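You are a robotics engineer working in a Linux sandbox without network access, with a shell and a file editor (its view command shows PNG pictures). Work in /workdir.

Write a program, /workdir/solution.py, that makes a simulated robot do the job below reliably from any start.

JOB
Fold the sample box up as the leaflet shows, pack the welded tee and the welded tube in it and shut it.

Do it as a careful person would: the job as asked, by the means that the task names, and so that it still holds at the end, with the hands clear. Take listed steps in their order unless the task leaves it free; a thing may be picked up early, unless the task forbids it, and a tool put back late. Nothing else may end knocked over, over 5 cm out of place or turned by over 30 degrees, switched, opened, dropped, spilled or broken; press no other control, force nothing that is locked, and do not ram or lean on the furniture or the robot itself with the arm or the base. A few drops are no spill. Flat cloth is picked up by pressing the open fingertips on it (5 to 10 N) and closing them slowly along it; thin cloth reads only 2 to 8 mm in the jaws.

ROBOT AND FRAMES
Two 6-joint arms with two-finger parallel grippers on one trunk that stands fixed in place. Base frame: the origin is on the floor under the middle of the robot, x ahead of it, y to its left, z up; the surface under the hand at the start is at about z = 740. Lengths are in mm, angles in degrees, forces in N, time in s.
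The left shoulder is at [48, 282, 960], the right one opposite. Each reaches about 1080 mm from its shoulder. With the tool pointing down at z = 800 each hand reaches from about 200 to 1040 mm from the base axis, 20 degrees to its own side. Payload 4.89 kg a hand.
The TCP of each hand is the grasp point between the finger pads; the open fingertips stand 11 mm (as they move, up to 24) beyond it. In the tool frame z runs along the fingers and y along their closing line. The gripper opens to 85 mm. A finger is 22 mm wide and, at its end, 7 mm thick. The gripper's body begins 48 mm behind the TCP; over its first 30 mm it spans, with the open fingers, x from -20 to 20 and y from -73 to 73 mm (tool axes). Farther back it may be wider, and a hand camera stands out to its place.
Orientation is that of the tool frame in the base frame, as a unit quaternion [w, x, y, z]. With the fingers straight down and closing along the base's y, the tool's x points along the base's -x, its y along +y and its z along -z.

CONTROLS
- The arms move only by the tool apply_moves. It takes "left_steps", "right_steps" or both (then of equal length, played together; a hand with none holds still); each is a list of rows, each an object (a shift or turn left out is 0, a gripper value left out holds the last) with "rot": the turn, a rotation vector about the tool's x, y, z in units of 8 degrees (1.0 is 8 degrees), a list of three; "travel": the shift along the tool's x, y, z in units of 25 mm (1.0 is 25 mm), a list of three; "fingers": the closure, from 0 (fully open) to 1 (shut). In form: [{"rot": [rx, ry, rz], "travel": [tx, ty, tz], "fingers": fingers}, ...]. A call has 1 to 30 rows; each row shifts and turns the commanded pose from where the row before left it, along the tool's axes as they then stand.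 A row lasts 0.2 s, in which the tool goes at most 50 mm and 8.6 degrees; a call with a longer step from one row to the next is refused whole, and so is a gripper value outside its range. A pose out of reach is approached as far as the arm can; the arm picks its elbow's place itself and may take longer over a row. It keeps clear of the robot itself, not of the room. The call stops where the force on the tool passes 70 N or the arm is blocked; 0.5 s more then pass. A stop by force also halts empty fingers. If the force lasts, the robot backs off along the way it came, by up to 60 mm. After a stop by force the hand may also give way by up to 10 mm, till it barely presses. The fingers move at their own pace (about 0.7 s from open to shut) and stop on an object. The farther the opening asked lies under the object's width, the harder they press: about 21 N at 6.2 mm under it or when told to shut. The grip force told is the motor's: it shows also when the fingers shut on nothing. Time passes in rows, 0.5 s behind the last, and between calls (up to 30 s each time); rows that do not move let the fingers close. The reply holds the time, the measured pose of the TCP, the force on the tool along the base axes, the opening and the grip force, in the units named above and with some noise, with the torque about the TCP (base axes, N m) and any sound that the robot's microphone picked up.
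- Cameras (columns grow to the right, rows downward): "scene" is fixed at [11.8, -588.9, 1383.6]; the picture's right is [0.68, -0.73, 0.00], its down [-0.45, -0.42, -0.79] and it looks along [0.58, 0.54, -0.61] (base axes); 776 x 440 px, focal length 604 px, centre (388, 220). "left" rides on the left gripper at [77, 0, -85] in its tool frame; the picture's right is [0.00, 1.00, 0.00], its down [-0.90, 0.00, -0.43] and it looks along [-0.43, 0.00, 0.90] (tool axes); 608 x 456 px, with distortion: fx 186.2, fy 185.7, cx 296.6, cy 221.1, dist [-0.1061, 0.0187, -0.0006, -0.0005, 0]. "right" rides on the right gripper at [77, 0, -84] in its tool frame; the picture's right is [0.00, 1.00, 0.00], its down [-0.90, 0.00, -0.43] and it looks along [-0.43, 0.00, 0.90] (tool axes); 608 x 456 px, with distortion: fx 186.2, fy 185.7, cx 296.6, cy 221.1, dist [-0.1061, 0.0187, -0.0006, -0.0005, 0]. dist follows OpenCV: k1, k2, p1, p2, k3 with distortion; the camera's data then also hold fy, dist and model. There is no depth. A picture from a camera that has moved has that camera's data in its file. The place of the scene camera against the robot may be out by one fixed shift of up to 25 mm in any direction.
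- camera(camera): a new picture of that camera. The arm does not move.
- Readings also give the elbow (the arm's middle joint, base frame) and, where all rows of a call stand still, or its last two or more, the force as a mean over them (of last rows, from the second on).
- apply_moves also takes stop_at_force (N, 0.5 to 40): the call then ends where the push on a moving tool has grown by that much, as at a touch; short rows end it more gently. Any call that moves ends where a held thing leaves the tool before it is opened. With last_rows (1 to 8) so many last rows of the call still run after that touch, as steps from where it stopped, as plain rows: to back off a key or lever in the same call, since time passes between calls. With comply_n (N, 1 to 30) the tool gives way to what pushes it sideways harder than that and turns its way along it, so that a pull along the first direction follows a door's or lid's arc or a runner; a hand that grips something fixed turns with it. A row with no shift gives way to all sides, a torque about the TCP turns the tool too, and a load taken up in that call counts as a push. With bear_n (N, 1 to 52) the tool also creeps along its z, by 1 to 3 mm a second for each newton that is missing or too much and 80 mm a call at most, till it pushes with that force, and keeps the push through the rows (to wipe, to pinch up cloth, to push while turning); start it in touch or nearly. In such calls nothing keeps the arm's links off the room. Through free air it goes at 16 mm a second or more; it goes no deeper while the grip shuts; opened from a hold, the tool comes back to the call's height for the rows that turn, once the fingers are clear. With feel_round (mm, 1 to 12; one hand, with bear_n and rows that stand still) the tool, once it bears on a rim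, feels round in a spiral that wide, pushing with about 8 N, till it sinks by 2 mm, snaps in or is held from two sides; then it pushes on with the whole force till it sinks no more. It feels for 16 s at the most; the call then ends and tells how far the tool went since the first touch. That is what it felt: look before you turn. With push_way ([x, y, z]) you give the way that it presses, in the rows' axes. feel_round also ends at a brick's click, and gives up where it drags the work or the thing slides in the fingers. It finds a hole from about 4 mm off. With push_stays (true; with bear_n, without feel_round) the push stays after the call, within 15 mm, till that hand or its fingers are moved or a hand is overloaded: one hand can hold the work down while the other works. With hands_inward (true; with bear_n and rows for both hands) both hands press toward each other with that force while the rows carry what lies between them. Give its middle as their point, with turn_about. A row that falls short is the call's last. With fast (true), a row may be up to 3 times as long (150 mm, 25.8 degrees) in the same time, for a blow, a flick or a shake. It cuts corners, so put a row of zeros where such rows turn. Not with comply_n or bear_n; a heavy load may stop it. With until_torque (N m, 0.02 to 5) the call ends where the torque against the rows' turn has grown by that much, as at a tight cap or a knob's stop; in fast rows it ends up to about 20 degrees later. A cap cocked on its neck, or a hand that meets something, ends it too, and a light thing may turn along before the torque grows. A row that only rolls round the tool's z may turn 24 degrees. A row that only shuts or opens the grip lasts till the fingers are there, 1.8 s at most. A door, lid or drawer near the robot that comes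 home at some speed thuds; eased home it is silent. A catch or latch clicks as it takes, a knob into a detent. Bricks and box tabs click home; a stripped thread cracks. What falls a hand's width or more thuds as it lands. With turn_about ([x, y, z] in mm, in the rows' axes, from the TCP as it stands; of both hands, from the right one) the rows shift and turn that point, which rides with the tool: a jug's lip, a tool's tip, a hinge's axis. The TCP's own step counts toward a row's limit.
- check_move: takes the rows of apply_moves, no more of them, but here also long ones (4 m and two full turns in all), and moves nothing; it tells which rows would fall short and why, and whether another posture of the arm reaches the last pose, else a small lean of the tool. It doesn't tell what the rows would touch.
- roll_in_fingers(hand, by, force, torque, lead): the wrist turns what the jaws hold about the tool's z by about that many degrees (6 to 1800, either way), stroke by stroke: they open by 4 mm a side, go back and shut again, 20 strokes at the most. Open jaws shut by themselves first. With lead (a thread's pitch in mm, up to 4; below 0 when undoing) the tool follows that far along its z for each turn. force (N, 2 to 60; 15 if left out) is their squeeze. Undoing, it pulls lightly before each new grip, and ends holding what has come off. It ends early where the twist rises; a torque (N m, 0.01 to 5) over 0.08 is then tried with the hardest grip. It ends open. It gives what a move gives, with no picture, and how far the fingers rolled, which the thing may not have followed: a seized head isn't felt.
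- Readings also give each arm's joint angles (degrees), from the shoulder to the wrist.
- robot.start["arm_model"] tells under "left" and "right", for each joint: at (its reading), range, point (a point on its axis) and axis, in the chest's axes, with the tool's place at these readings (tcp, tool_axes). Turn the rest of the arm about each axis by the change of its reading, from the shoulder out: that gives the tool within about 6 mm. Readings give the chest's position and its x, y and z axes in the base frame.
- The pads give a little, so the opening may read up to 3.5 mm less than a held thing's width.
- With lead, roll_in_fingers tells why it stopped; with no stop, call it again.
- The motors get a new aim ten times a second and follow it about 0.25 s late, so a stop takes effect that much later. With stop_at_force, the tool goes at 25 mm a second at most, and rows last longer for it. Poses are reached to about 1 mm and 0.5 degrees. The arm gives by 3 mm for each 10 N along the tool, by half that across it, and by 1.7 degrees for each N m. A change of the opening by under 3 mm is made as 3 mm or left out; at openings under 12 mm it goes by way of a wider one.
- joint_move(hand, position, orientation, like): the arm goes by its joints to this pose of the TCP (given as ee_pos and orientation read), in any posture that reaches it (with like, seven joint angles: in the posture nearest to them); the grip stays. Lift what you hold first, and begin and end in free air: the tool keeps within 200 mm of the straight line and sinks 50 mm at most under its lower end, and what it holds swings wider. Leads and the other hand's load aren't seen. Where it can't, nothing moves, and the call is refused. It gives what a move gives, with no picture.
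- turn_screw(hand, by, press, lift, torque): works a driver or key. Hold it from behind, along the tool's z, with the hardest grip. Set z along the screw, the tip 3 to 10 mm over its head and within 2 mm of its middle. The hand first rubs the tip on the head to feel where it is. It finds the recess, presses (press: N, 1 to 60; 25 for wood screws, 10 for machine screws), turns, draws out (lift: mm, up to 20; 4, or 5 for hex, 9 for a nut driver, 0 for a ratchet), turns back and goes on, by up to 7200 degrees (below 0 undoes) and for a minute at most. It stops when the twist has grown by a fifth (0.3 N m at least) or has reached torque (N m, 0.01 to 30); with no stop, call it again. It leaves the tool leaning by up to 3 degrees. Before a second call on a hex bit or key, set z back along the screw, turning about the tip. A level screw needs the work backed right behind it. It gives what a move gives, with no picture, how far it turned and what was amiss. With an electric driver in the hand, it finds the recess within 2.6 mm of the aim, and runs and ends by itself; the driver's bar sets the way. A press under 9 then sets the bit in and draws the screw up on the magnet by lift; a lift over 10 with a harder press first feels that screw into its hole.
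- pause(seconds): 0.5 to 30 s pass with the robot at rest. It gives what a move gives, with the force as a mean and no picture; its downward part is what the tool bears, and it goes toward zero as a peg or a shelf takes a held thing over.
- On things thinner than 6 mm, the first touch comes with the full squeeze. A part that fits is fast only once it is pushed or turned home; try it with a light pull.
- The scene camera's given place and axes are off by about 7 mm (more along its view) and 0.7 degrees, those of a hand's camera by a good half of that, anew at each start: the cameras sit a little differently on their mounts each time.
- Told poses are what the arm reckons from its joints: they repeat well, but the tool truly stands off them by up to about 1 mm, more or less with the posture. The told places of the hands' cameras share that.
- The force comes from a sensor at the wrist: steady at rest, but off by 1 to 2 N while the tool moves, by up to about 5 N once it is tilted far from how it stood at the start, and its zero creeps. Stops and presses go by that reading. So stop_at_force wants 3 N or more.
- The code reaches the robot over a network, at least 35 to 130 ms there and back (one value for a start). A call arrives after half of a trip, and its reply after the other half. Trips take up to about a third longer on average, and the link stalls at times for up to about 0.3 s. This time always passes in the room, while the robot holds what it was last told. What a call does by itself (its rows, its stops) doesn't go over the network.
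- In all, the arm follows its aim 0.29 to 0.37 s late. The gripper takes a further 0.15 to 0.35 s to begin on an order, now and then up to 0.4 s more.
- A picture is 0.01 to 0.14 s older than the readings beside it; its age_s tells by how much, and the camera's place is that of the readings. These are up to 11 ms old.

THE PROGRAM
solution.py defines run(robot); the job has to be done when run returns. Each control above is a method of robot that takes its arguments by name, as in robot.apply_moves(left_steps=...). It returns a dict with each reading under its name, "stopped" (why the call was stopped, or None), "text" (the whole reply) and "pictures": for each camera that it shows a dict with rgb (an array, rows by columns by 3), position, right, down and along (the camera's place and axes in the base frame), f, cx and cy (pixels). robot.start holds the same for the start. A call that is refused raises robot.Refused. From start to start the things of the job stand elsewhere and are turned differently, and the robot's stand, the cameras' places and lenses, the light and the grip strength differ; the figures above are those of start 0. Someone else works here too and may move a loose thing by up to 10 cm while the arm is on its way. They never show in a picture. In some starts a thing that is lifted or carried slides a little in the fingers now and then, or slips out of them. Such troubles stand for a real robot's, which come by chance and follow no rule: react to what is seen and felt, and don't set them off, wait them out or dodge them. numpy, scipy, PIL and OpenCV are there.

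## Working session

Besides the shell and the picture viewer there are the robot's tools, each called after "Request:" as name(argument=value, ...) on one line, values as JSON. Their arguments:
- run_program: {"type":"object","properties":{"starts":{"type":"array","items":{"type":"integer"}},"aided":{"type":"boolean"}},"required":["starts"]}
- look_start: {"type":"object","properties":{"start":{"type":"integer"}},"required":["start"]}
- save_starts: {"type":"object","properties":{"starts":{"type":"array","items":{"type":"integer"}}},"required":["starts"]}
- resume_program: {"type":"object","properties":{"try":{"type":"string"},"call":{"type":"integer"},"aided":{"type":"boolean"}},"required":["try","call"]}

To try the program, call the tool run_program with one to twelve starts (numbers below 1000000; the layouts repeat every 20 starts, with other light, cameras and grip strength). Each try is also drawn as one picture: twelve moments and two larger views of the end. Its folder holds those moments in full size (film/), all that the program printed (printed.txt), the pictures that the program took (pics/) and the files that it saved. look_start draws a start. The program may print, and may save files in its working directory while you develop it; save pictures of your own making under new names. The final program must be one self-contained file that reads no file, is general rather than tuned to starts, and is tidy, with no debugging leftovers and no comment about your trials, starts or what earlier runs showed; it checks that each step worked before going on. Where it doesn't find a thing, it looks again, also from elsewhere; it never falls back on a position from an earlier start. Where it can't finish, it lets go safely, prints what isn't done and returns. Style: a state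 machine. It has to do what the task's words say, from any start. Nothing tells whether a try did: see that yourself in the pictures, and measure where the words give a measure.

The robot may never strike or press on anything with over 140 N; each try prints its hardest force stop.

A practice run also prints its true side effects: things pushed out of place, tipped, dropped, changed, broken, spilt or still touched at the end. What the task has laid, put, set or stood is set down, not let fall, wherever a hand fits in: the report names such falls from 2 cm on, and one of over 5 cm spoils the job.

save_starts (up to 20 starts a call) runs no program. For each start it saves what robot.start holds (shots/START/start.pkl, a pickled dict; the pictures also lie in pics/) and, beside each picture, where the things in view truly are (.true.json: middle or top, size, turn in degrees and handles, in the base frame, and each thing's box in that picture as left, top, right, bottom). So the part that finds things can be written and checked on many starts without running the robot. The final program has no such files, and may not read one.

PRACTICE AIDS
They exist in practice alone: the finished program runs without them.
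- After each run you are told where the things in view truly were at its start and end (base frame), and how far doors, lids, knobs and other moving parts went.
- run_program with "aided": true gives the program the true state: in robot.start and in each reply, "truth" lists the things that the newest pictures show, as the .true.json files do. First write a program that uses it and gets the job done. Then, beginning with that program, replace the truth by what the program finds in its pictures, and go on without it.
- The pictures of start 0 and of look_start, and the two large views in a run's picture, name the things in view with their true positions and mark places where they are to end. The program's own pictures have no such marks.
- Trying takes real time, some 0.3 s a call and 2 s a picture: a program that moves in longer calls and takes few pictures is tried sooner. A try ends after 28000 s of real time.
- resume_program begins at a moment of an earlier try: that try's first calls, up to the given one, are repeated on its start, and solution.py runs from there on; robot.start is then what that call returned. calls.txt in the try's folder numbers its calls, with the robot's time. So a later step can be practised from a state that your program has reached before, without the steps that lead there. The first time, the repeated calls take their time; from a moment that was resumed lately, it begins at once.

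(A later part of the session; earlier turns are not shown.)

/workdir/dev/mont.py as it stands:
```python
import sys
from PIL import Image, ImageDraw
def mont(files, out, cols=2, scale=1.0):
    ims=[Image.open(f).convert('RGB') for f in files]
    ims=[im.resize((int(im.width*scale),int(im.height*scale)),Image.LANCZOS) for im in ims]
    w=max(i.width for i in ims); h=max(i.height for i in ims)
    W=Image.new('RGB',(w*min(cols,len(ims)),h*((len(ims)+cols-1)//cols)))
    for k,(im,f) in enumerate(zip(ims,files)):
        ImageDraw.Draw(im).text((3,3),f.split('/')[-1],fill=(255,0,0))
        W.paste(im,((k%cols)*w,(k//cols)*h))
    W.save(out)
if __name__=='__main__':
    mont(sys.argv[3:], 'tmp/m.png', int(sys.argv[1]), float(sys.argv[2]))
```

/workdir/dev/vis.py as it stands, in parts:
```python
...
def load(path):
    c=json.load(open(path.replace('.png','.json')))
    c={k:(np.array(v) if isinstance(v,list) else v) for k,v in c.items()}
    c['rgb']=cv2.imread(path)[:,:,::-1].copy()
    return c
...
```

```bash
cd /workdir && cat dev/x.py
```

```text
class Box:
    def __init__(self, C, yaw):
        self.set(C, yaw)
    def set(self, C, yaw):
        self.C = np.array([C[0], C[1], TABLE]); self.A = turn(UP, yaw); self.yaw = yaw
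    def at(self, *p): return self.C + self.A @ np.array(p, float)
    def way(self, *v): return self.A @ np.array(v, float)
    def tool(self, cam, lean=(0, 0)):
        """Fingers down, camera toward the bearing `cam` (degrees from X), the wrist leaning by (toward X, toward Y) degrees."""
        x = np.array([cosd(cam), sind(cam), 0]); R = np.column_stack([x, np.cross(-UP, x), -UP])
        a = np.hypot(*lean)
        if a: R = turn([-lean[1], lean[0], 0], a) @ R
        return self.A @ R
    def pose(self, R, p, w=0, off=(0, 0, 0)):
        return self.at(*p) - R @ (np.array(off, float) + [0, 0, finger_reach(w)]), R

def truebox(box):
    t = D.T['sample box']; box.set(t['centre'], t['yaw'])

def hold(h, box, x, y, side, force=40, lean=30, w=68):
    R = box.tool(90 * side, (0, side * lean))
    P = lambda z: box.pose(R, (x, y, z), w, (11, 0, 0))
    h.fly(P(110), P(8), width=w)
    h.bear(force, -UP)
def unhold(h):
    h.move((h.p + [0, 0, 20], h.R), step=5)
    h.p = h.pose()[0]
    h.fly((h.p + [0, 0, 90], h.R))

def scoop(h, box, hinge, out, length, R, top=40, force=17):
    """hinge: point (x, y) of the crease, out: unit (x, y) from it toward the edge."""
    o = np.array([out[0], out[1], 0.]); H = np.array([hinge[0], hinge[1], 0.])
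    P = lambda r, z: box.pose(R, H + o * (r + 6.5) + UP * z)
    h.fly(P(length + 6, 100), P(length + 6, 8), width=0)
    h.move(P(length + 6, -0.7), P(length - 1, -0.7), step=3)
    way = -box.way(*o)
    h.bear(force, way)
    A = lambda z: box.way(*(o * np.sqrt(length ** 2 - z ** 2) + UP * z))
    p = h.p; zs = np.r_[0.8:6:0.8, 6:16:1.5, 16:40:2.5, 40:300:5]
    h.bear(force, way, *[(p + A(z) - A(0), R) for z in zs[zs <= length * sind(top)]])
    h.move((h.p - way * 25, R), step=5)
    h.p = h.pose()[0]

def overbend(h, box, hinge, out, length, R, top, r=None, wait=0):
    o = np.array([out[0], out[1], 0.]); H = np.array([hinge[0], hinge[1], 0.]); r = r or length - 9
    def arc(a):
        if a < 90:
            return box.pose(R, H + o * (length * cosd(a) + 9) + UP * max(1.5 + r * sind(a) - 8, 1.5))
        return box.pose(R, H + o * (r * cosd(a) + 1.5 * sind(a) + 6.5) + UP * (1.5 + r * sind(a) - 1.5 * cosd(a)))
    h.fly(box.pose(R, H + o * (length + 14) + UP * 20), box.pose(R, H + o * (length + 14) + UP * 2))
    h.move(*[arc(a) for a in np.arange(15, 131, 5)])
    h.move(*[arc(a) for a in np.arange(135, top + 1, 5)], rest=1)
    if wait: h.rig.robot.pause(seconds=wait)
    h.move(*[arc(a) for a in np.arange(top, 99, -5)])
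    h.fly((h.p + box.way(*o) * 25, R), (h.p + box.way(*o) * 25 + UP * 60, R), step=10)

def ear(h, box, sx, sy, top=155, w=45):
    R = box.tool(90 * sy)
    def P(a, z=None, out=0):
        u = np.array([-sx * sind(a), sy * cosd(a), 0]); n = np.array([-sx * cosd(a), -sy * sind(a), 0])
        z = np.interp(a, [70, 120], [6.5, 18]) if z is None else z
        r = np.interp(a, [20, 70], [42, 34])
        c = np.array([91.5 * sx + out * sx, 78.3 * sy, z]) + r * u - (1.5 + 3.5 * abs(n[0]) + 11 * abs(n[1])) * n
        return box.pose(R, c - [sx * (w / 2 + 3.5), 0, 0], w)
    h.fly(P(-55, 80, 4), P(-55, None, 4), width=w)
    h.move(*[P(a) for a in range(-50, 41, 10)], step=5)
    h.move(*[P(a) for a in range(50, top + 1, 5)], step=6, rest=2)
    h.move(*[P(a) for a in range(top, 69, -10)], step=6)
    h.fly(P(70, 80))

def jaws(box, cam, p, lean, w, side=0):
    """p: a point of the fingertips, `side` mm toward +Y of their middle."""
    R = box.tool(cam, (0, -lean)); s = np.sign(R[:, 1] @ box.way(0, 1, 0))
    return box.pose(R, p, w, (0, s * side, 0))
d = lambda t: np.array([0, -cosd(t), sind(t)])
def raise_front(h, box, cam=180):
    def P(phi, w):
        theta = 50 + phi * 40 / 90
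        p = np.array([0, -81.5, 1.5]) + 49.1 * d(phi) + 6.7 * d((phi + theta) / 2) + (22 - phi / 22) * d(theta)
        return jaws(box, cam, p, 90 - theta, w)
    s = P(0, 40)
    h.fly((s[0] + box.way(0, -35, 60), s[1]), (s[0] + box.way(0, -35, 0), s[1]), width=40)
    h.move(s, step=6)
    h.move(P(0, 0), width=0, rest=5)
    for a0 in (5, 35, 65):
        h.move(*[P(a, 0) for a in range(a0, a0 + 26, 5)], step=5)
    h.rig.robot.pause(seconds=5)
    h.move(P(90, 25), width=25, rest=3)
    h.move(P(50, 25), step=8)
    h.fly((h.p - h.R[:, 2] * 50, h.R))
def crease(h, box, cam=180, top=110):
    H1 = np.array([0, -81.5, 50.6])
    def P(b):
        lift = 1.5 + 6.5 * abs(sind(b - 70))
        return jaws(box, cam, H1 + 6.7 * d(90 + b / 2) + 26 * d(90 + b) + lift * d(b), 20, 0)
    s = P(0)
    h.fly((h.p + box.way(0, -30, 0), h.R), (s[0] + box.way(0, -75, 0), s[1]), width=0)
    h.move(s, step=8)
    for b0 in range(10, top, 40):
        h.move(*[P(b) for b in range(b0, min(b0 + 30, top) + 1, 10)], step=3)
    h.rig.robot.pause(seconds=10)
    h.rig.picture(h.name)
    h.move(*[P(b) for b in range(top, 49, -10)], step=4)
    h.move((h.p + box.way(0, -75, 0), h.R), step=8)
def roll(h, box, w=34, cam=180):
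    P = lambda y, z, lean, w=w: jaws(box, cam, (0, y, z), lean, w, -w / 2)
    h.fly(P(-165, 42, 45), width=w)
    for y in (-115, -100, -83.5):
        h.move(P(y, 42, 45), step=5)
    for z, lean in ((42, 30), (40, 15), (34, 0), (24, 0)):
        h.move(P(-83.5, z, lean), step=3)
    h.rig.picture(h.name)
    for v in (26, 18, 0):
        h.move(P(-83.5, 24, 0, max(v, 9)), step=3)
        h.move(width=v, rest=3)
    h.rig.robot.pause(seconds=3)
    h.rig.picture(h.name)
    h.move(width=30, rest=4)
    h.fly((h.p + UP * 90, h.R))

def seat(h, box, cam=180):
    P = lambda z: jaws(box, cam, (0, -76, z), 0, 0)
    h.fly(P(100), P(57), width=0)
    h.bear(20, -UP)
    h.rig.robot.pause(seconds=10)
    h.move(P(70), step=4)
    h.fly(P(110))
b = lambda t: np.array([0, cosd(t), sind(t)])
def back(h, box, cam=180, w=60):
    H = np.array([0, 81.5, 1.5])
    P = lambda p: jaws(box, cam, p, -45, w, w / 2)
    start = H + [0, 242.5 - 30, 4.5]
    h.fly(P(start + [0, 70, 80]), P(start + [0, 70, 0]), width=w)
    h.move(P(start), step=8)
    for a0 in (5, 35, 65):
        h.move(*[P(H + 218 * b(a)) for a in range(a0, a0 + 26, 5)], step=12)
    H2 = H + 49.2 * UP
    for a in (100, 110, 120):
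        h.move(P(H2 + 169 * b(a)), step=8)
    h.rig.robot.pause(seconds=15)
    h.rig.picture(h.name)
    h.move(*[P(H2 + 169 * b(a)) for a in (110, 100, 90)], *[P(H + 218 * b(a)) for a in range(85, 24, -5)], step=14)
    h.fly((h.p + box.way(0, 80, 0), h.R), (h.p + box.way(0, 80, 150), h.R))
def chain(bw, lid, flap=0, r=0):
    """A point of the flap, r from its crease."""
    return np.array([0, 81.5, 1.5]) + 49.2 * b(bw) + 153.1 * b(bw + lid) + r * b(bw + lid + flap)
def flap_pose(box, bw, lid, flap, w=0, cam=180, r=8):
    return jaws(box, cam, chain(bw, lid, flap, r), bw + lid + flap - 90, 0)
def scoop_lid(h, box, force=17, cam=180):
    R = box.tool(cam)
    P = lambda y, z: box.pose(R, (0, y + 6.5, z))
    h.fly(P(330, 100), P(330, 8), width=0)
    h.move(P(330, -0.7), P(323, -0.7), step=3)
    way = box.way(0, -1, 0)
    h.bear(force, way)
    A = lambda z: box.way(0, np.sqrt(193 ** 2 - z ** 2), z)
    z0 = 0
    for zs in (np.r_[0.8:6:0.8, 6:16:1.5, 16:50:2.5], np.r_[52:106:3]):
        p = h.p
        h.bear(force, way, *[(p + A(z) - A(z0), R) for z in zs]); z0 = zs[-1]
    h.rig.robot.pause(seconds=5)
    h.move(P(350, 110), step=8)
def take_flap(h, box, cam=180, w=50):
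    P = lambda y, z: jaws(box, cam, (0, y, z), -45, w, w / 2)
    h.fly(P(350, 60), P(350, 7.5), width=w)
    h.move(P(300, 7.5), step=6)
    h.move(flap_pose(box, 2, 18, 25, cam=cam), step=6)
    h.move(width=0, rest=5)
def wing(h, box, sx, bw=43, lid=12, top=105, wait=3, r=28):
    es, en, ex = b(bw + lid), b(bw + lid + 90), np.array([sx, 0, 0.])
    H1 = np.array([0, 81.5, 1.5]) + 49.2 * b(bw)
    def P(a, s=105):
        u = cosd(a) * ex + sind(a) * en
        R = box.A @ np.column_stack([-sx * u, np.cross(-es, -sx * u), -es])
        return box.pose(R, H1 + 87 * ex + r * u + s * es)
    h.fly(P(0, 215), P(0, 170), width=70)
    h.move(P(0), step=10)
    h.move(width=0, rest=5)
    for a0 in range(0, top, 45):
        h.move(*[P(a) for a in range(a0 + 5, min(a0 + 45, top) + 1, 5)])
    h.rig.robot.pause(seconds=wait)
    h.rig.picture(h.name)
    h.move(*[P(a) for a in range(top - 5, 59, -5)])
    h.move(width=22, rest=4)
    h.move(P(60, 215), step=15)
def flap(h, box, bw=43, lid=12, top=130, wait=10, cam=180):
    P = lambda bw, lid, f, r=12: flap_pose(box, bw, lid, f, cam=cam, r=r)
    h.fly(P(bw, lid, 5, 75), width=60)
    h.move(P(bw, lid, 5), step=10)
    h.move(width=0, rest=5)
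    Q = lambda t, f: P(bw + (25 - bw) * t, lid + (20 - lid) * t, f)
    for t0 in (0, 1 / 3, 2 / 3):
        h.move(*[Q(t, 5 + (top - 5) * t) for t in np.linspace(t0, t0 + 1 / 3, 9)[1:]], step=10)
    h.rig.robot.pause(seconds=wait)
    h.move(*[Q(1 - 0.8 * t, top + (55 - top) * t) for t in np.linspace(0, 1, 12)], step=10)
    h.move(width=30, rest=4)
    h.move((h.p - 60 * h.R[:, 2], h.R), step=10)
def die(h, box, sx, bw, lid, wait=10, lean=15, wend=0):
    es, en, ex = b(bw + lid), b(bw + lid + 90), np.array([sx, 0, 0.])
    H1 = np.array([0, 81.5, 1.5]) + 49.2 * b(bw)
    z = -(cosd(lean) * es + sind(lean) * ex); u = cosd(lean) * ex - sind(lean) * es
    R = box.A @ np.column_stack([-sx * u, np.cross(z, -sx * u), z])
    P = lambda x, n, w, s=108: box.pose(R, H1 + (87 + x) * ex + n * en + s * es, w, (11 * sx, 0, 0))
    h.fly(P(40, 8, 40, 200), P(40, 8, 40), width=40)
    h.move(P(0, 8, 40), step=6)
    h.move(P(-8, 10, 40), step=3)
    h.move(width=28, rest=3)
    h.move(P(-20, 8, 28), step=3)
    h.move(width=wend, rest=5)
    h.rig.robot.pause(seconds=wait)
    h.rig.picture(h.name)
    h.move(width=36, rest=4)
    h.move(P(30, 8, 36), step=6)
    h.move(P(30, 8, 36, 200), step=15)
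def lidnow():
    return D.T['back wall']['now'], D.T['lid']['now']
def hold_wall(h, box, force=20, w=68):
    R = box.tool(-90, (0, -45))
    P = lambda z: box.pose(R, (0, -78.5, z), w, (11, 0, 0))
    h.fly(P(110), P(57), width=w)
    h.bear(force, -UP)
def vee(h, box, cam=180, w=75):
    def P(bw, lid, gap=0):
        p = np.array([0, 81.5, 1.5]) + 49.2 * b(bw) + 68 * b(bw + lid) + (1.5 + gap) * b(bw + lid - 90)
        return jaws(box, cam, p, -40, w, -w / 2 - 4)
    h.fly((P(43, 33, 60)[0] + UP * 150, P(43, 33)[1]), P(43, 33, 60), width=w)
    for a in ((43, 33), (60, 36), (75, 39), (90, 43), (90, 55)):
        h.move(P(*a), step=6)
def vee_lean(box, lean, cam=180, w=75):
    return jaws(box, cam, (0, 84, 36), -lean, w, w / 2)
def tuck(h, box, cam=180, rest=54):
    def P(lid, f, gap=0, r=33):
        return jaws(box, cam, chain(90, lid, f, r) + (1.5 + gap) * b(lid + f), 35, 0, 6.5)
    h.fly((h.p + box.way(0, -40, 40), h.R), P(60, rest, 40), P(60, rest, 8), width=0)
    for lid, f in ((60, rest), (60, 75), (60, 95), (62, 110), (69, 110), (75, 108)):
        h.move(P(lid, f), step=3)
```

```bash
cd /workdir && for e in e13 e16 e17 e19 e20 e22 e24; do echo "## $e"; cat dev/$e.py; done; cat dev/arm.py
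```

```text
## e13
def run(robot):
    rig = Rig(Spy(robot)); B, F = rig.hands['left'], rig.hands['right']
    box = Box((0, 0), 0); truebox(box); D.frame = lambda: (box.C, box.A)
    R = box.tool(90)
    D.quiet = True
    for s in (-1, 1):
        hold(F, box, -13 * s, -35, -1)
        truebox(box)
        scoop(B, box, (91.5 * s, 10), (s, 0), 49.5, R)
        truebox(box); D.quiet = False
        overbend(B, box, (91.5 * s, 20), (s, 0), 49.5, R, 165, wait=15)
        D.quiet = True
        unhold(F)
    hold(F, box, 0, -5, -1, 20)
    truebox(box); D.quiet = False
    ear(B, box, 1, 1)
    D.quiet = True
    ear(B, box, -1, 1)
    unhold(F)
    F.fly(box.pose(box.tool(-90), (0, -200, 150)))
    hold(B, box, 0, 25, 1)
    truebox(box)
    ear(F, box, 1, -1)
    ear(F, box, -1, -1)
    F.fly(box.pose(box.tool(180), (0, -200, 150)))
    rig.picture('right')
    scoop(F, box, (0, -134), (0, -1), 51, box.tool(180), top=46)
    D.quiet = False
    truebox(box)
    raise_front(F, box)
    roll(F, box)
    unhold(B)
    rig.picture('right')
## e16
def run(robot):
    rig = Rig(Spy(robot)); B, h = rig.hands['left'], rig.hands['right']
    box = Box((0, 0), 0); truebox(box); D.frame = lambda: (box.C, box.A)
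    P = lambda y, z, lean, w: jaws(box, 180, (0, y, z), lean, w, -w / 2)
    h.move(P(-83.5, 16, 0, 26), step=3)
    h.move(P(-83.5, 9, 0, 26), step=3)
    h.move(P(-83.5, 9, 0, 20), step=3)
    h.move(width=0, rest=3)
    h.move(P(-83.5, 9, 0, 12), step=1)
    h.move(rest=3)
    h.move(P(-83.5, 12, 0, 10), step=1)
    h.move(rest=3)
    h.rig.picture(h.name)
    h.move(width=30, rest=4)
    h.fly((h.p + UP * 90, h.R))
    rig.picture('right')
## e17
def run(robot):
    rig = Rig(Spy(robot)); B, F = rig.hands['left'], rig.hands['right']
    box = Box((0, 0), 0); truebox(box); D.frame = lambda: (box.C, box.A)
    seat(F, box)
    D.quiet = True
    unhold(B)
    B.fly(box.pose(box.tool(180), (0, 300, 150)))
    hold(F, box, 0, 20, -1)
    rig.picture('left'); truebox(box)
    D.quiet = False
    scoop(B, box, (0, 81.5), (0, 1), 242.5, box.tool(180), top=42, force=12)
    back(B, box)
    unhold(F)
    rig.picture('left'); rig.picture('right')
## e19
def run(robot):
    rig = Rig(Spy(robot)); B, F = rig.hands['left'], rig.hands['right']
    box = Box((495, 70), 0); D.frame = lambda: (box.C, box.A)
    rig.picture('left'); truebox(box)
    take_flap(B, box)
    rig.picture('left')
    for a in np.linspace(0, 1, 5)[1:]:
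        B.move(*[flap_pose(box, 2 + 88 * t, 18 + 12 * t, 25 - 20 * t) for t in np.linspace(a - 0.2, a, 5)], step=14)
    rig.robot.pause(seconds=15)
    rig.picture('left')
    B.move(*[flap_pose(box, bw, 30 - (90 - bw) / 3, 5) for bw in range(85, 54, -5)], step=14)
    B.move(width=40, rest=4)
    B.p = B.pose()[0]
    B.fly((B.p - B.R[:, 2] * 80, B.R))
    rig.picture('left')
## e20
def run(robot):
    rig = Rig(Spy(robot)); B, F = rig.hands['left'], rig.hands['right']
    box = Box((497, 70.3), -0.1); D.frame = lambda: (box.C, box.A)
    B.move(*[flap_pose(box, 90 - 40 * t, 30 + 40 * t, 5) for t in np.linspace(0, 1, 9)], step=10)
    rig.robot.pause(seconds=10)
    B.move(*[flap_pose(box, 50, 70 - 32 * t, 5) for t in np.linspace(0, 1, 9)], step=14)
    B.move(width=60, rest=4)
    B.p = B.pose()[0]
    B.fly((B.p - B.R[:, 2] * 80, B.R))
    for s in (-1, 1):
        D.quiet = True
        wing(B, box, s, *lidnow())
        D.quiet = False
        die(B, box, s, *lidnow())
    flap(B, box, *lidnow(), top=100, wait=1)
    rig.picture('left')
## e22
def run(robot):
    rig = Rig(Spy(robot)); B, F = rig.hands['left'], rig.hands['right']
    box = Box((498.5, 70.6), 0); D.frame = lambda: (box.C, box.A)
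    F.move((F.p + box.way(0, 0, 10), F.R), step=2); F.p = F.pose()[0]
    B.move(vee_lean(box, 40), step=4)
    tuck(F, box)
    rig.picture('right')
    for lean in (30, 22):
        B.move(vee_lean(box, lean), step=3)
    F.move((F.p + box.way(0, -30, 0), F.R), step=4)
    P = lambda z: jaws(box, 180, (0, -55, z), 20, 0)
    F.fly((F.p + UP * 50, F.R), P(100))
    B.fly((B.p - 100 * B.R[:, 2], B.R))
    rig.picture('right')
    F.move(P(54), step=4, stop_at_force=15)
    F.bear(12, -UP)
    rig.robot.pause(seconds=20)
    F.move(P(70), step=3)
    F.fly(P(150))
    for i in range(3):
        rig.robot.pause(seconds=30)
        log(D.T['lid']['now'], D.T['back wall']['now'], D.T['lid flap']['now'])
    rig.picture('right'); rig.picture('left')
## e24
def run(robot):
    rig = Rig(Spy(robot)); L, R = rig.hands['left'], rig.hands['right']
    box = Box((0, 0), 0); truebox(box)
    mid = box.at(0, 60, 0); base = Box(mid, 0)
    park = lambda h, s: h.fly((np.array([480, s * 480., 1000]), base.tool(180)))
    park(R, -1)
    for h, s in ((L, 1), (R, -1)):
        for cam, p in ((180, (40, 0, 170)), (100, (0, -40 * 1 + s * 60, 150)), (180, (30, s * 120, 110)), (260, (0, 40 + s * 60, 150)), (180, (30, s * 330, 170))):
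            h.fly(base.pose(base.tool(cam), p, 85))
            rig.picture(h.name)
        park(h, s)
    json.dump(D.T, open('truth.json', 'w'))
"""Offline model of the two arms: kinematics and rough shapes (as point clouds with radii)."""
import numpy as np, pickle
from scipy.spatial.transform import Rotation as Rot
_d = pickle.load(open('/workdir/shots/0/start.pkl', 'rb'))
AM = _d['arm_model']; CH = np.array([0, 0, 960.])
IDX = [0, 1, 3, 4, 5, 6]
def rotm(a, t):
    K = np.array([[0, -a[2], a[1]], [a[2], 0, -a[0]], [-a[1], a[0], 0]])
    return np.eye(3) + np.sin(t) * K + (1 - np.cos(t)) * K @ K
def seg(a, b, r, n=None):
    a = np.array(a, float); b = np.array(b, float)
    n = n or max(2, int(np.linalg.norm(b - a) / (0.35 * r)) + 1)
    return np.c_[np.linspace(a, b, n), np.full(n, r)]
def reach(w): return np.sqrt(57.15 ** 2 - (w / 2 - 4.9) ** 2) - 32.9
def hand_cloud(w):
    """Tool-frame spheres of the gripper."""
    t = reach(w); out = []
    for s in (-1, 1):
        for x in (-7.5, 0, 7.5):
            out.append(seg([x, s * (w / 2 + 3.5), t - 3.5], [x, s * (w / 2 + 3.5), t - 36], 3.5, 10))
        for x in (-8, 8):
            out.append(seg([x, s * (w / 2 + 8), t - 40], [x, s * (w / 2 + 20), t - 55], 6, 4))
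            ky, kz = 55 + 13 * w / 85, -62 - 22 * w / 85
            out.append(seg([x, s * (w / 2 + 20), t - 55], [x, s * ky, kz], 7, 8))
            out.append(seg([x, s * ky, kz], [x, s * 31, -88], 7, 5))
        for x in (-13.5, 13.5):
            out.append(seg([x, s * (w / 2 + 8), t - 46], [x, s * 13, -80], 6, 9))
    for y in (-18, 0, 18):
        out.append(seg([0, y, -70], [0, y, -90], 21, 3))
    out.append(seg([0, 0, -108], [0, 0, -190], 39, 6))
    out.append(np.array([[83, y, -97, 18.] for y in (-5, 5)])); out.append(seg([40, 0, -120], [80, 0, -100], 9))
    return np.vstack(out)
class Arm:
    def __init__(self, h):
        m = AM[h]; self.h = h
        self.q0 = np.radians(np.array(m['at'])[IDX]); self.lim = np.radians(np.array(m['range'])[IDX])
        self.P = np.array(m['point'])[IDX] + CH; A = np.array(m['axis'])[IDX]
        self.A = A / np.linalg.norm(A, axis=1)[:, None]
        self.tcp = np.array(m['tcp']) + CH; U, _, V = np.linalg.svd(np.array(m['tool_axes']).T); self.R = U @ V
        P = self.P; lat = P[4] - P[3]; lat /= np.linalg.norm(lat)
        w2 = P[5] + [0, 0, 100]; f = w2 - P[4]; f /= np.linalg.norm(f)
        e = P[2] + 131 * lat
        self.shapes = [(2, seg(P[1], e, 50)), (2, seg(e + 20 * lat, e - 60 * lat, 60)), (3, seg(P[2] - 5 * lat, P[2] + 100 * lat, 58)),
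                       (3, seg(P[2], P[3], 40)), (3, seg(P[3] - 20 * lat, P[3] + 60 * lat, 42)),
                       (4, seg(P[3] + 60 * lat, P[4], 40)), (4, seg(P[4] - 22 * f, P[4] + 50 * f, 42)),
                       (5, seg(P[4] + 50 * f, w2, 40)), (5, seg(w2 + [0, 0, 22], w2 - [0, 0, 60], 42))]
    def links(self, q):
        R = np.eye(3); t = np.zeros(3); L = [(R, t)]
        for i in range(6):
            Ri = rotm(self.A[i], q[i] - self.q0[i])
            t = t + R @ (self.P[i] - Ri @ self.P[i]); R = R @ Ri; L.append((R, t))
        return L
    def fk(self, q):
        R, t = self.links(q)[6]
        return R @ self.tcp + t, R @ self.R
    def ik(self, p, R, q=None):
        q = (self.q0 if q is None else q).copy()
        for it in range(200):
            L = self.links(q); Rq, t = L[6]; pc = Rq @ self.tcp + t
            e = np.r_[p - pc, 200 * Rot.from_matrix(R @ (Rq @ self.R).T).as_rotvec()]
            if np.linalg.norm(e) < 0.05: return q
            J = np.zeros((6, 6))
            for i in range(6):
                a = L[i][0] @ self.A[i]; o = L[i][0] @ self.P[i] + L[i][1]
                J[:, i] = np.r_[np.cross(a, pc - o), 200 * a]
            n = np.linalg.norm(e)
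            if n > 40: e *= 40 / n
            q += np.linalg.solve(J.T @ J + 25 * np.eye(6), J.T @ e)
        return None
    def cloud(self, q, w):
        L = self.links(q); out = []
        for k, s in self.shapes:
            out.append(np.c_[s[:, :3] @ L[k][0].T + L[k][1], s[:, 3]])
        p, R = self.fk(q); s = hand_cloud(w)
        return np.vstack(out), np.c_[s[:, :3] @ R.T + p, s[:, 3]]
    def margin(self, q):
        return np.degrees(np.minimum(q - self.lim[:, 0], self.lim[:, 1] - q).min())
ARMS = {h: Arm(h) for h in ('left', 'right')}
def gap(a, b):
    d = np.linalg.norm(a[:, None, :3] - b[None, :, :3], axis=2) - a[:, None, 3] - b[None, :, 3]
    return d.min()
def draw(clouds, polys, out, centre=(480, 0, 900), s=1.0):
    import cv2
    views = [((0, -1, 0), (-1, 0, 0)), ((0, -1, 0), (0, 0, -1)), ((1, 0, 0), (0, 0, -1))]
    W = 640; ims = []
    for u, v in views:
        u = np.array(u, float); v = np.array(v, float); n = np.cross(u, v)
        im = np.full((W, W, 3), 255, np.uint8); items = []
        pr = lambda p: (int(W / 2 + s * (p - centre) @ u), int(W / 2 + s * (p - centre) @ v))
        for c, col in clouds:
            for r in c: items.append((r[:3] @ n, 'c', r, col))
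        for P in polys: items.append((np.mean(P, 0) @ n, 'p', P, (120, 170, 210)))
        for d, k, r, col in sorted(items, key=lambda t: -t[0]):
            if k == 'c':
                cv2.circle(im, pr(r[:3]), int(s * r[3]), col, -1); cv2.circle(im, pr(r[:3]), int(s * r[3]), tuple(int(c * .8) for c in col), 1)
            else:
                pts = np.array([pr(p) for p in r]); cv2.fillPoly(im, [pts], col); cv2.polylines(im, [pts], True, (0, 0, 0))
        ims.append(im)
    cv2.imwrite(out, np.hstack(ims))
```

View /workdir/start0/pics/000_scene.png

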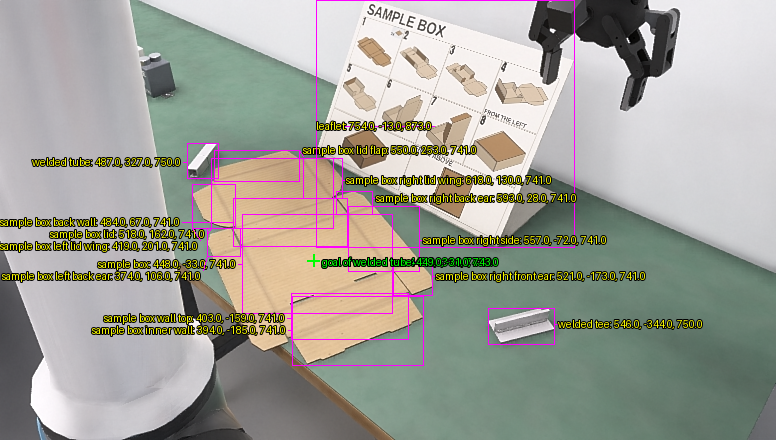

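```bash
cd /workdir && ls runs/038_start2/pics runs/002_start0/pics tmp | head -120; python3 -c "
import json
t=json.load(open('shots/0/pics/000_scene.true.json'))
for x in t['things']: print(x)
" | cut -c1-420
```

```text
runs/002_start0/pics:
000_left.json
000_left.png
000_right.json
000_right.png
000_scene.json
000_scene.png
002_right.json
002_right.png
004_right.json
004_right.png
007_right.json
007_right.png
009_right.json
009_right.png
013_left.json
013_left.png
015_left.json
015_left.png
016_scene.json
016_scene.png

runs/038_start2/pics:
000_left.json
000_left.png
000_right.json
000_right.png
000_scene.json
000_scene.png
004_left.json
004_left.png
006_left.json
006_left.png
009_left.json
009_left.png
011_left.json
011_left.png
014_left.json
014_left.png
019_right.json
019_right.png
021_right.json
021_right.png
024_right.json
024_right.png
026_right.json
026_right.png
029_right.json
029_right.png

tmp:
all0.png
all1.png
leaf.png
log.txt
m.png
s.png
t.py
{'name': 'sample box', 'centre': [448.0, -33.0, 741.0], 'size': [183.0, 163.0, 3.0], 'yaw': -20.0, 'tilt': 0, 'foot_top_z': [740.0, 743.0], 'box': [242, 214, 392, 313]}
{'name': 'welded tee', 'centre': [546.0, -344.0, 750.0], 'size': [80.0, 40.0, 21.0], 'yaw': -30.0, 'tilt': 0, 'foot_top_z': [740.0, 761.0], 'box': [488, 308, 554, 344]}
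{'name': 'sample box inside', 'top': [449.0, -31.0, 743.0], 'size': [156.0, 126.0], 'yaw': -20.0}
{'name': 'welded tube', 'centre': [487.0, 327.0, 750.0], 'size': [90.0, 20.0, 20.0], 'yaw': -147.0, 'tilt': 0, 'foot_top_z': [740.0, 760.0], 'box': [187, 143, 218, 178]}
{'name': 'sample box lid flap', 'centre': [550.0, 253.0, 741.0], 'handles': [[555.0, 265.0, 741.0]], 'moves': 'turns', 'axis': [0.94, -0.34, 0.0], 'pivot': [543.0, 234.0, 741.0], 'now': 0.0, 'shut_open': [90.0, 0.0], 'box': [214, 150, 299, 181]}
{'name': 'sample box lid', 'centre': [518.0, 162.0, 741.0], 'moves': 'turns', 'axis': [0.94, -0.34, 0.0], 'pivot': [492.0, 90.0, 741.0], 'now': 0.0, 'shut_open': [90.0, 0.0], 'box': [211, 158, 333, 228]}
{'name': 'sample box right lid wing', 'centre': [618.0, 130.0, 741.0], 'handles': [[636.0, 136.0, 741.0]], 'moves': 'turns', 'axis': [-0.34, -0.94, 0.0], 'pivot': [600.0, 133.0, 741.0], 'now': 0.0, 'shut_open': [90.0, 0.0], 'box': [303, 158, 342, 198]}
{'name': 'sample box left lid wing', 'centre': [419.0, 201.0, 741.0], 'handles': [[410.0, 216.0, 741.0]], 'moves': 'turns', 'axis': [0.34, 0.94, 0.0], 'pivot': [436.0, 192.0, 741.0], 'now': 0.0, 'shut_open': [90.0, 0.0], 'box': [192, 184, 235, 228]}
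{'name': 'sample box right front ear', 'centre': [521.0, -173.0, 741.0], 'handles': [[509.0, -193.0, 741.0]], 'moves': 'turns', 'axis': [-0.94, 0.34, 0.0], 'pivot': [532.0, -146.0, 741.0], 'now': -0.0, 'shut_open': [90.0, 0.0], 'box': [393, 261, 432, 295]}
{'name': 'leaflet', 'centre': [754.0, -13.0, 873.0], 'size': [420.0, 193.0, 265.0], 'yaw': -89.0, 'tilt': 0, 'foot_top_z': [740.0, 1005.0], 'box': [316, 0, 574, 247]}
{'name': 'sample box back wall', 'centre': [484.0, 67.0, 741.0], 'moves': 'turns', 'axis': [0.94, -0.34, 0.0], 'pivot': [475.0, 44.0, 741.0], 'now': -0.0, 'shut_open': [90.0, 0.0], 'box': [233, 198, 347, 246]}
{'name': 'sample box right back ear', 'centre': [593.0, 28.0, 741.0], 'handles': [[596.0, 49.0, 741.0]], 'moves': 'turns', 'axis': [0.94, -0.34, 0.0], 'pivot': [584.0, 2.0, 741.0], 'now': 0.0, 'shut_open': [90.0, 0.0], 'box': [336, 191, 372, 214]}
{'name': 'sample box left back ear', 'centre': [374.0, 106.0, 741.0], 'handles': [[391.0, 122.0, 741.0]], 'moves': 'turns', 'axis': [0.94, -0.34, 0.0], 'pivot': [364.0, 80.0, 741.0], 'now': 0.0, 'shut_open': [90.0, 0.0], 'box': [207, 228, 240, 256]}
{'name': 'sample box inner wall', 'centre': [394.0, -185.0, 741.0], 'handles': [[388.0, -200.0, 741.0]], 'moves': 'turns', 'axis': [-0.94, 0.34, 0.0], 'pivot': [402.0, -162.0, 741.0], 'now': 0.0, 'shut_open': [90.0, 0.0], 'box': [292, 296, 423, 365]}
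{'name': 'sample box wall top', 'centre': [403.0, -159.0, 741.0], 'moves': 'turns', 'axis': [-0.94, 0.34, 0.0], 'pivot': [404.0, -156.0, 741.0], 'now': -0.0, 'shut_open': [90.0, 0.0], 'box': [291, 293, 408, 339]}
{'name': 'sample box right side', 'centre': [557.0, -72.0, 741.0], 'moves': 'turns', 'axis': [-0.34, -0.94, 0.0], 'pivot': [534.0, -64.0, 741.0], 'now': 0.0, 'shut_open': [90.0, 0.0], 'box': [348, 206, 419, 271]}
```

View /workdir/tmp/leaf.png

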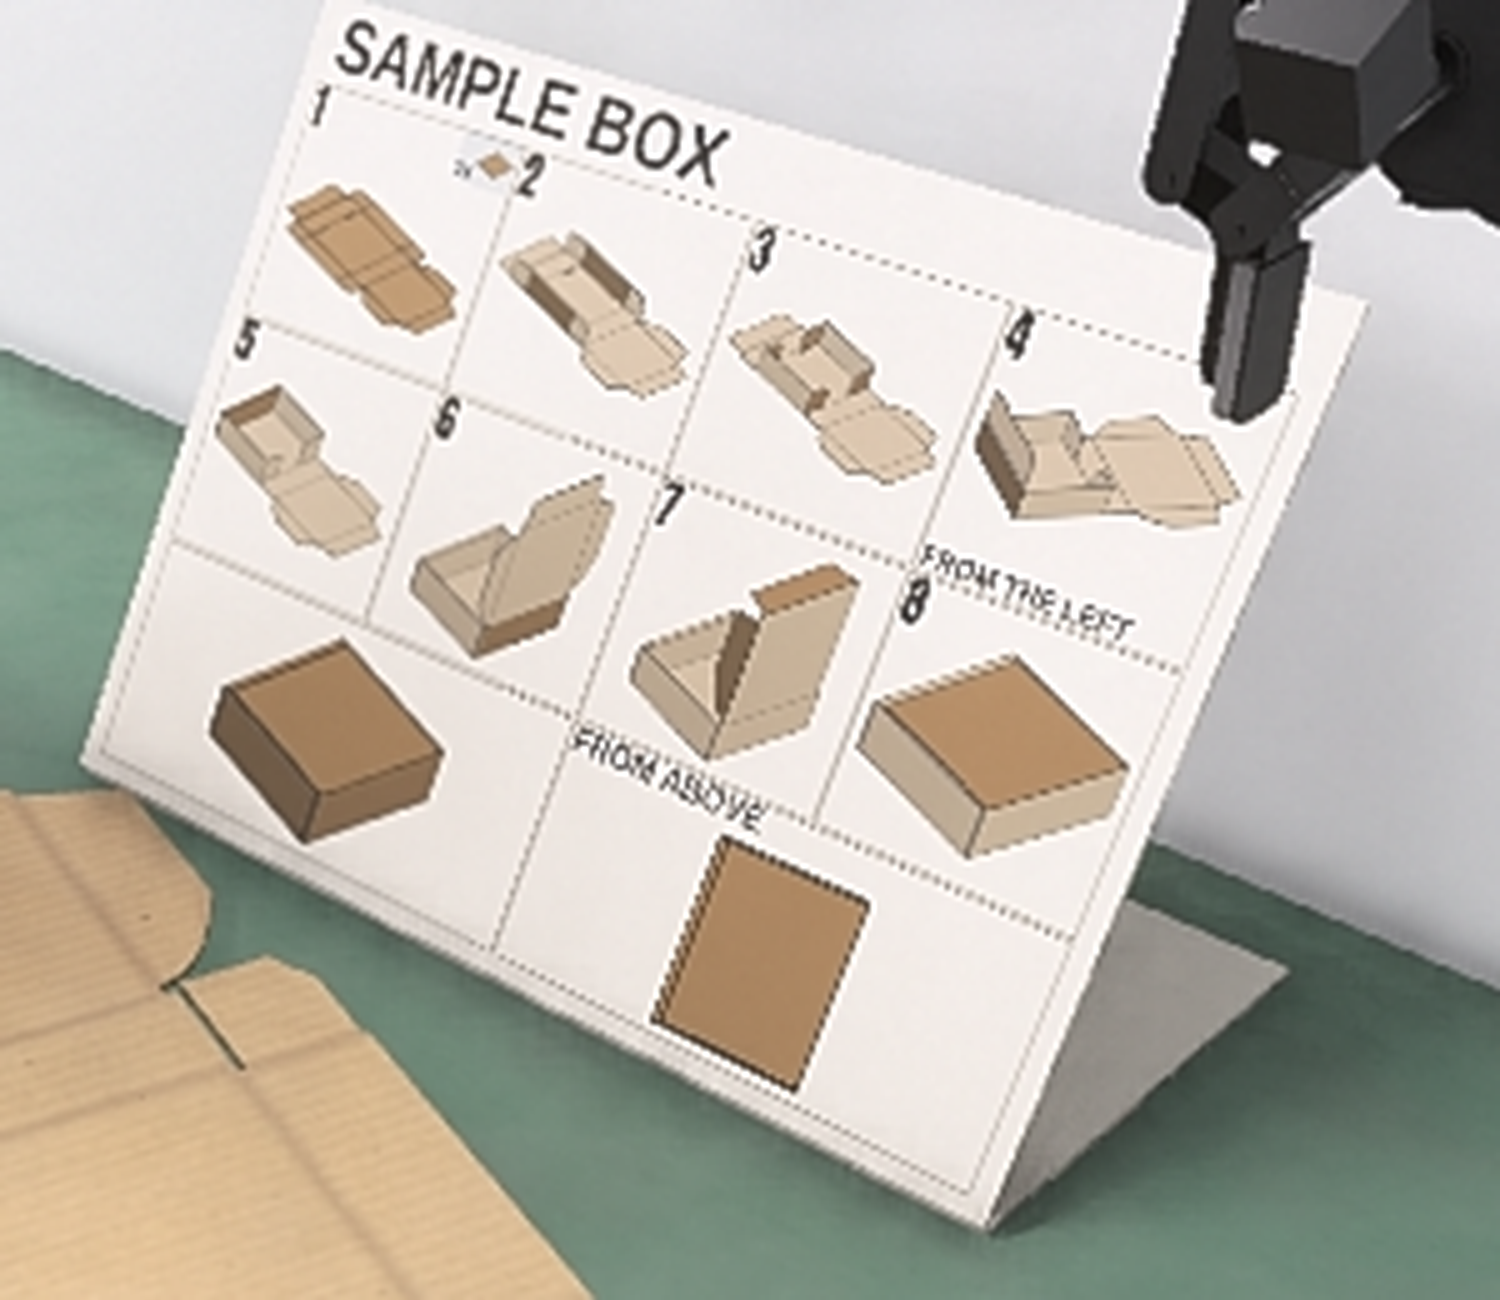

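```bash
cd /workdir && rm -f tmp/m.png; python3 dev/mont.py 3 1 runs/038_start2/pics/{000_left,000_right,004_left,006_left,009_left,014_left}.png; cat runs/038_start2/pics/004_left.json; python3 -c "
import json
t=json.load(open('runs/038_start2/truth.json'))
print(t['sample box'])"
```

```text
{"position": [365.3, 124.9, 1004.0], "right": [-0.0013, 1.0, 0.0014], "down": [0.9027, 0.0006, 0.4304], "along": [0.4304, 0.0018, -0.9027], "f": 186.2, "cx": 296.6, "cy": 221.1, "fy": 185.7, "dist": [-0.1061, 0.0187, -0.0006, -0.0005, 0], "model": "radial", "age_s": 0.049}{'name': 'sample box', 'centre': [408.0, 65.0, 741.0], 'size': [183.0, 163.0, 3.0], 'yaw': 5.0, 'tilt': 0, 'foot_top_z': [740.0, 743.0]}
```

View /workdir/tmp/m.png

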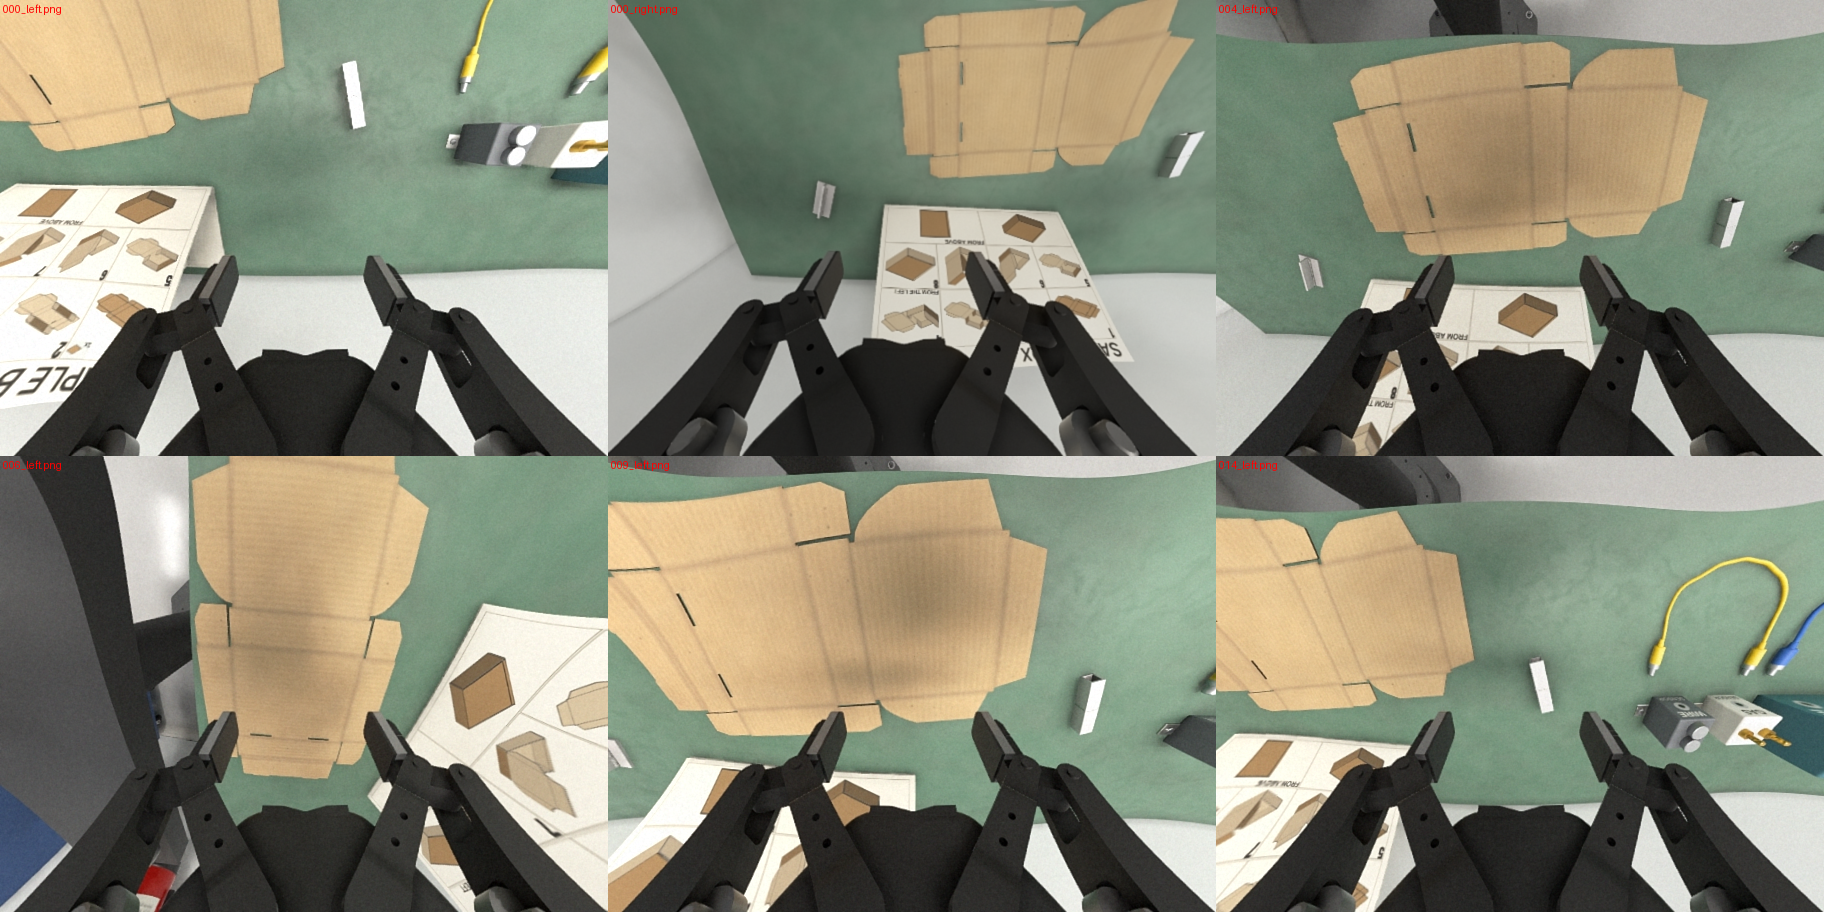

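```bash
cd /workdir && for r in 020 021 022 023 024 025 026 027 030 034 035 037; do echo $r $(ls runs/${r}_start1/pics/*.png | grep -v /000_ | xargs -n1 basename); done; rm -f tmp/m.png; python3 dev/mont.py 3 1 $(ls runs/027_start1/pics/*.png | grep -v /000_ | tail -3) $(ls runs/034_start1/pics/*.png | grep -v /000_ | tail -1)  $(ls runs/037_start1/pics/*.png | grep -v /000_ | tail -2)
```

```text
020 083_right.png
021
022 083_right.png 109_right.png 116_right.png 118_right.png 123_right.png
023 082_right.png 108_right.png 114_right.png 117_right.png 123_right.png
024 110_right.png 122_right.png 126_right.png 134_right.png
025 111_right.png 123_right.png 132_right.png 138_right.png
026 136_right.png 139_right.png
027 141_right.png 154_left.png 175_left.png 182_left.png 183_right.png
030 174_left.png 180_left.png 187_left.png 192_left.png
034 202_left.png 215_left.png 228_left.png 240_left.png 256_left.png
035 257_left.png 272_right.png 283_right.png
037 274_right.png 285_right.png 291_right.png 304_right.png 305_left.pngbasename: missing operand
Try 'basename --help' for more information.
```

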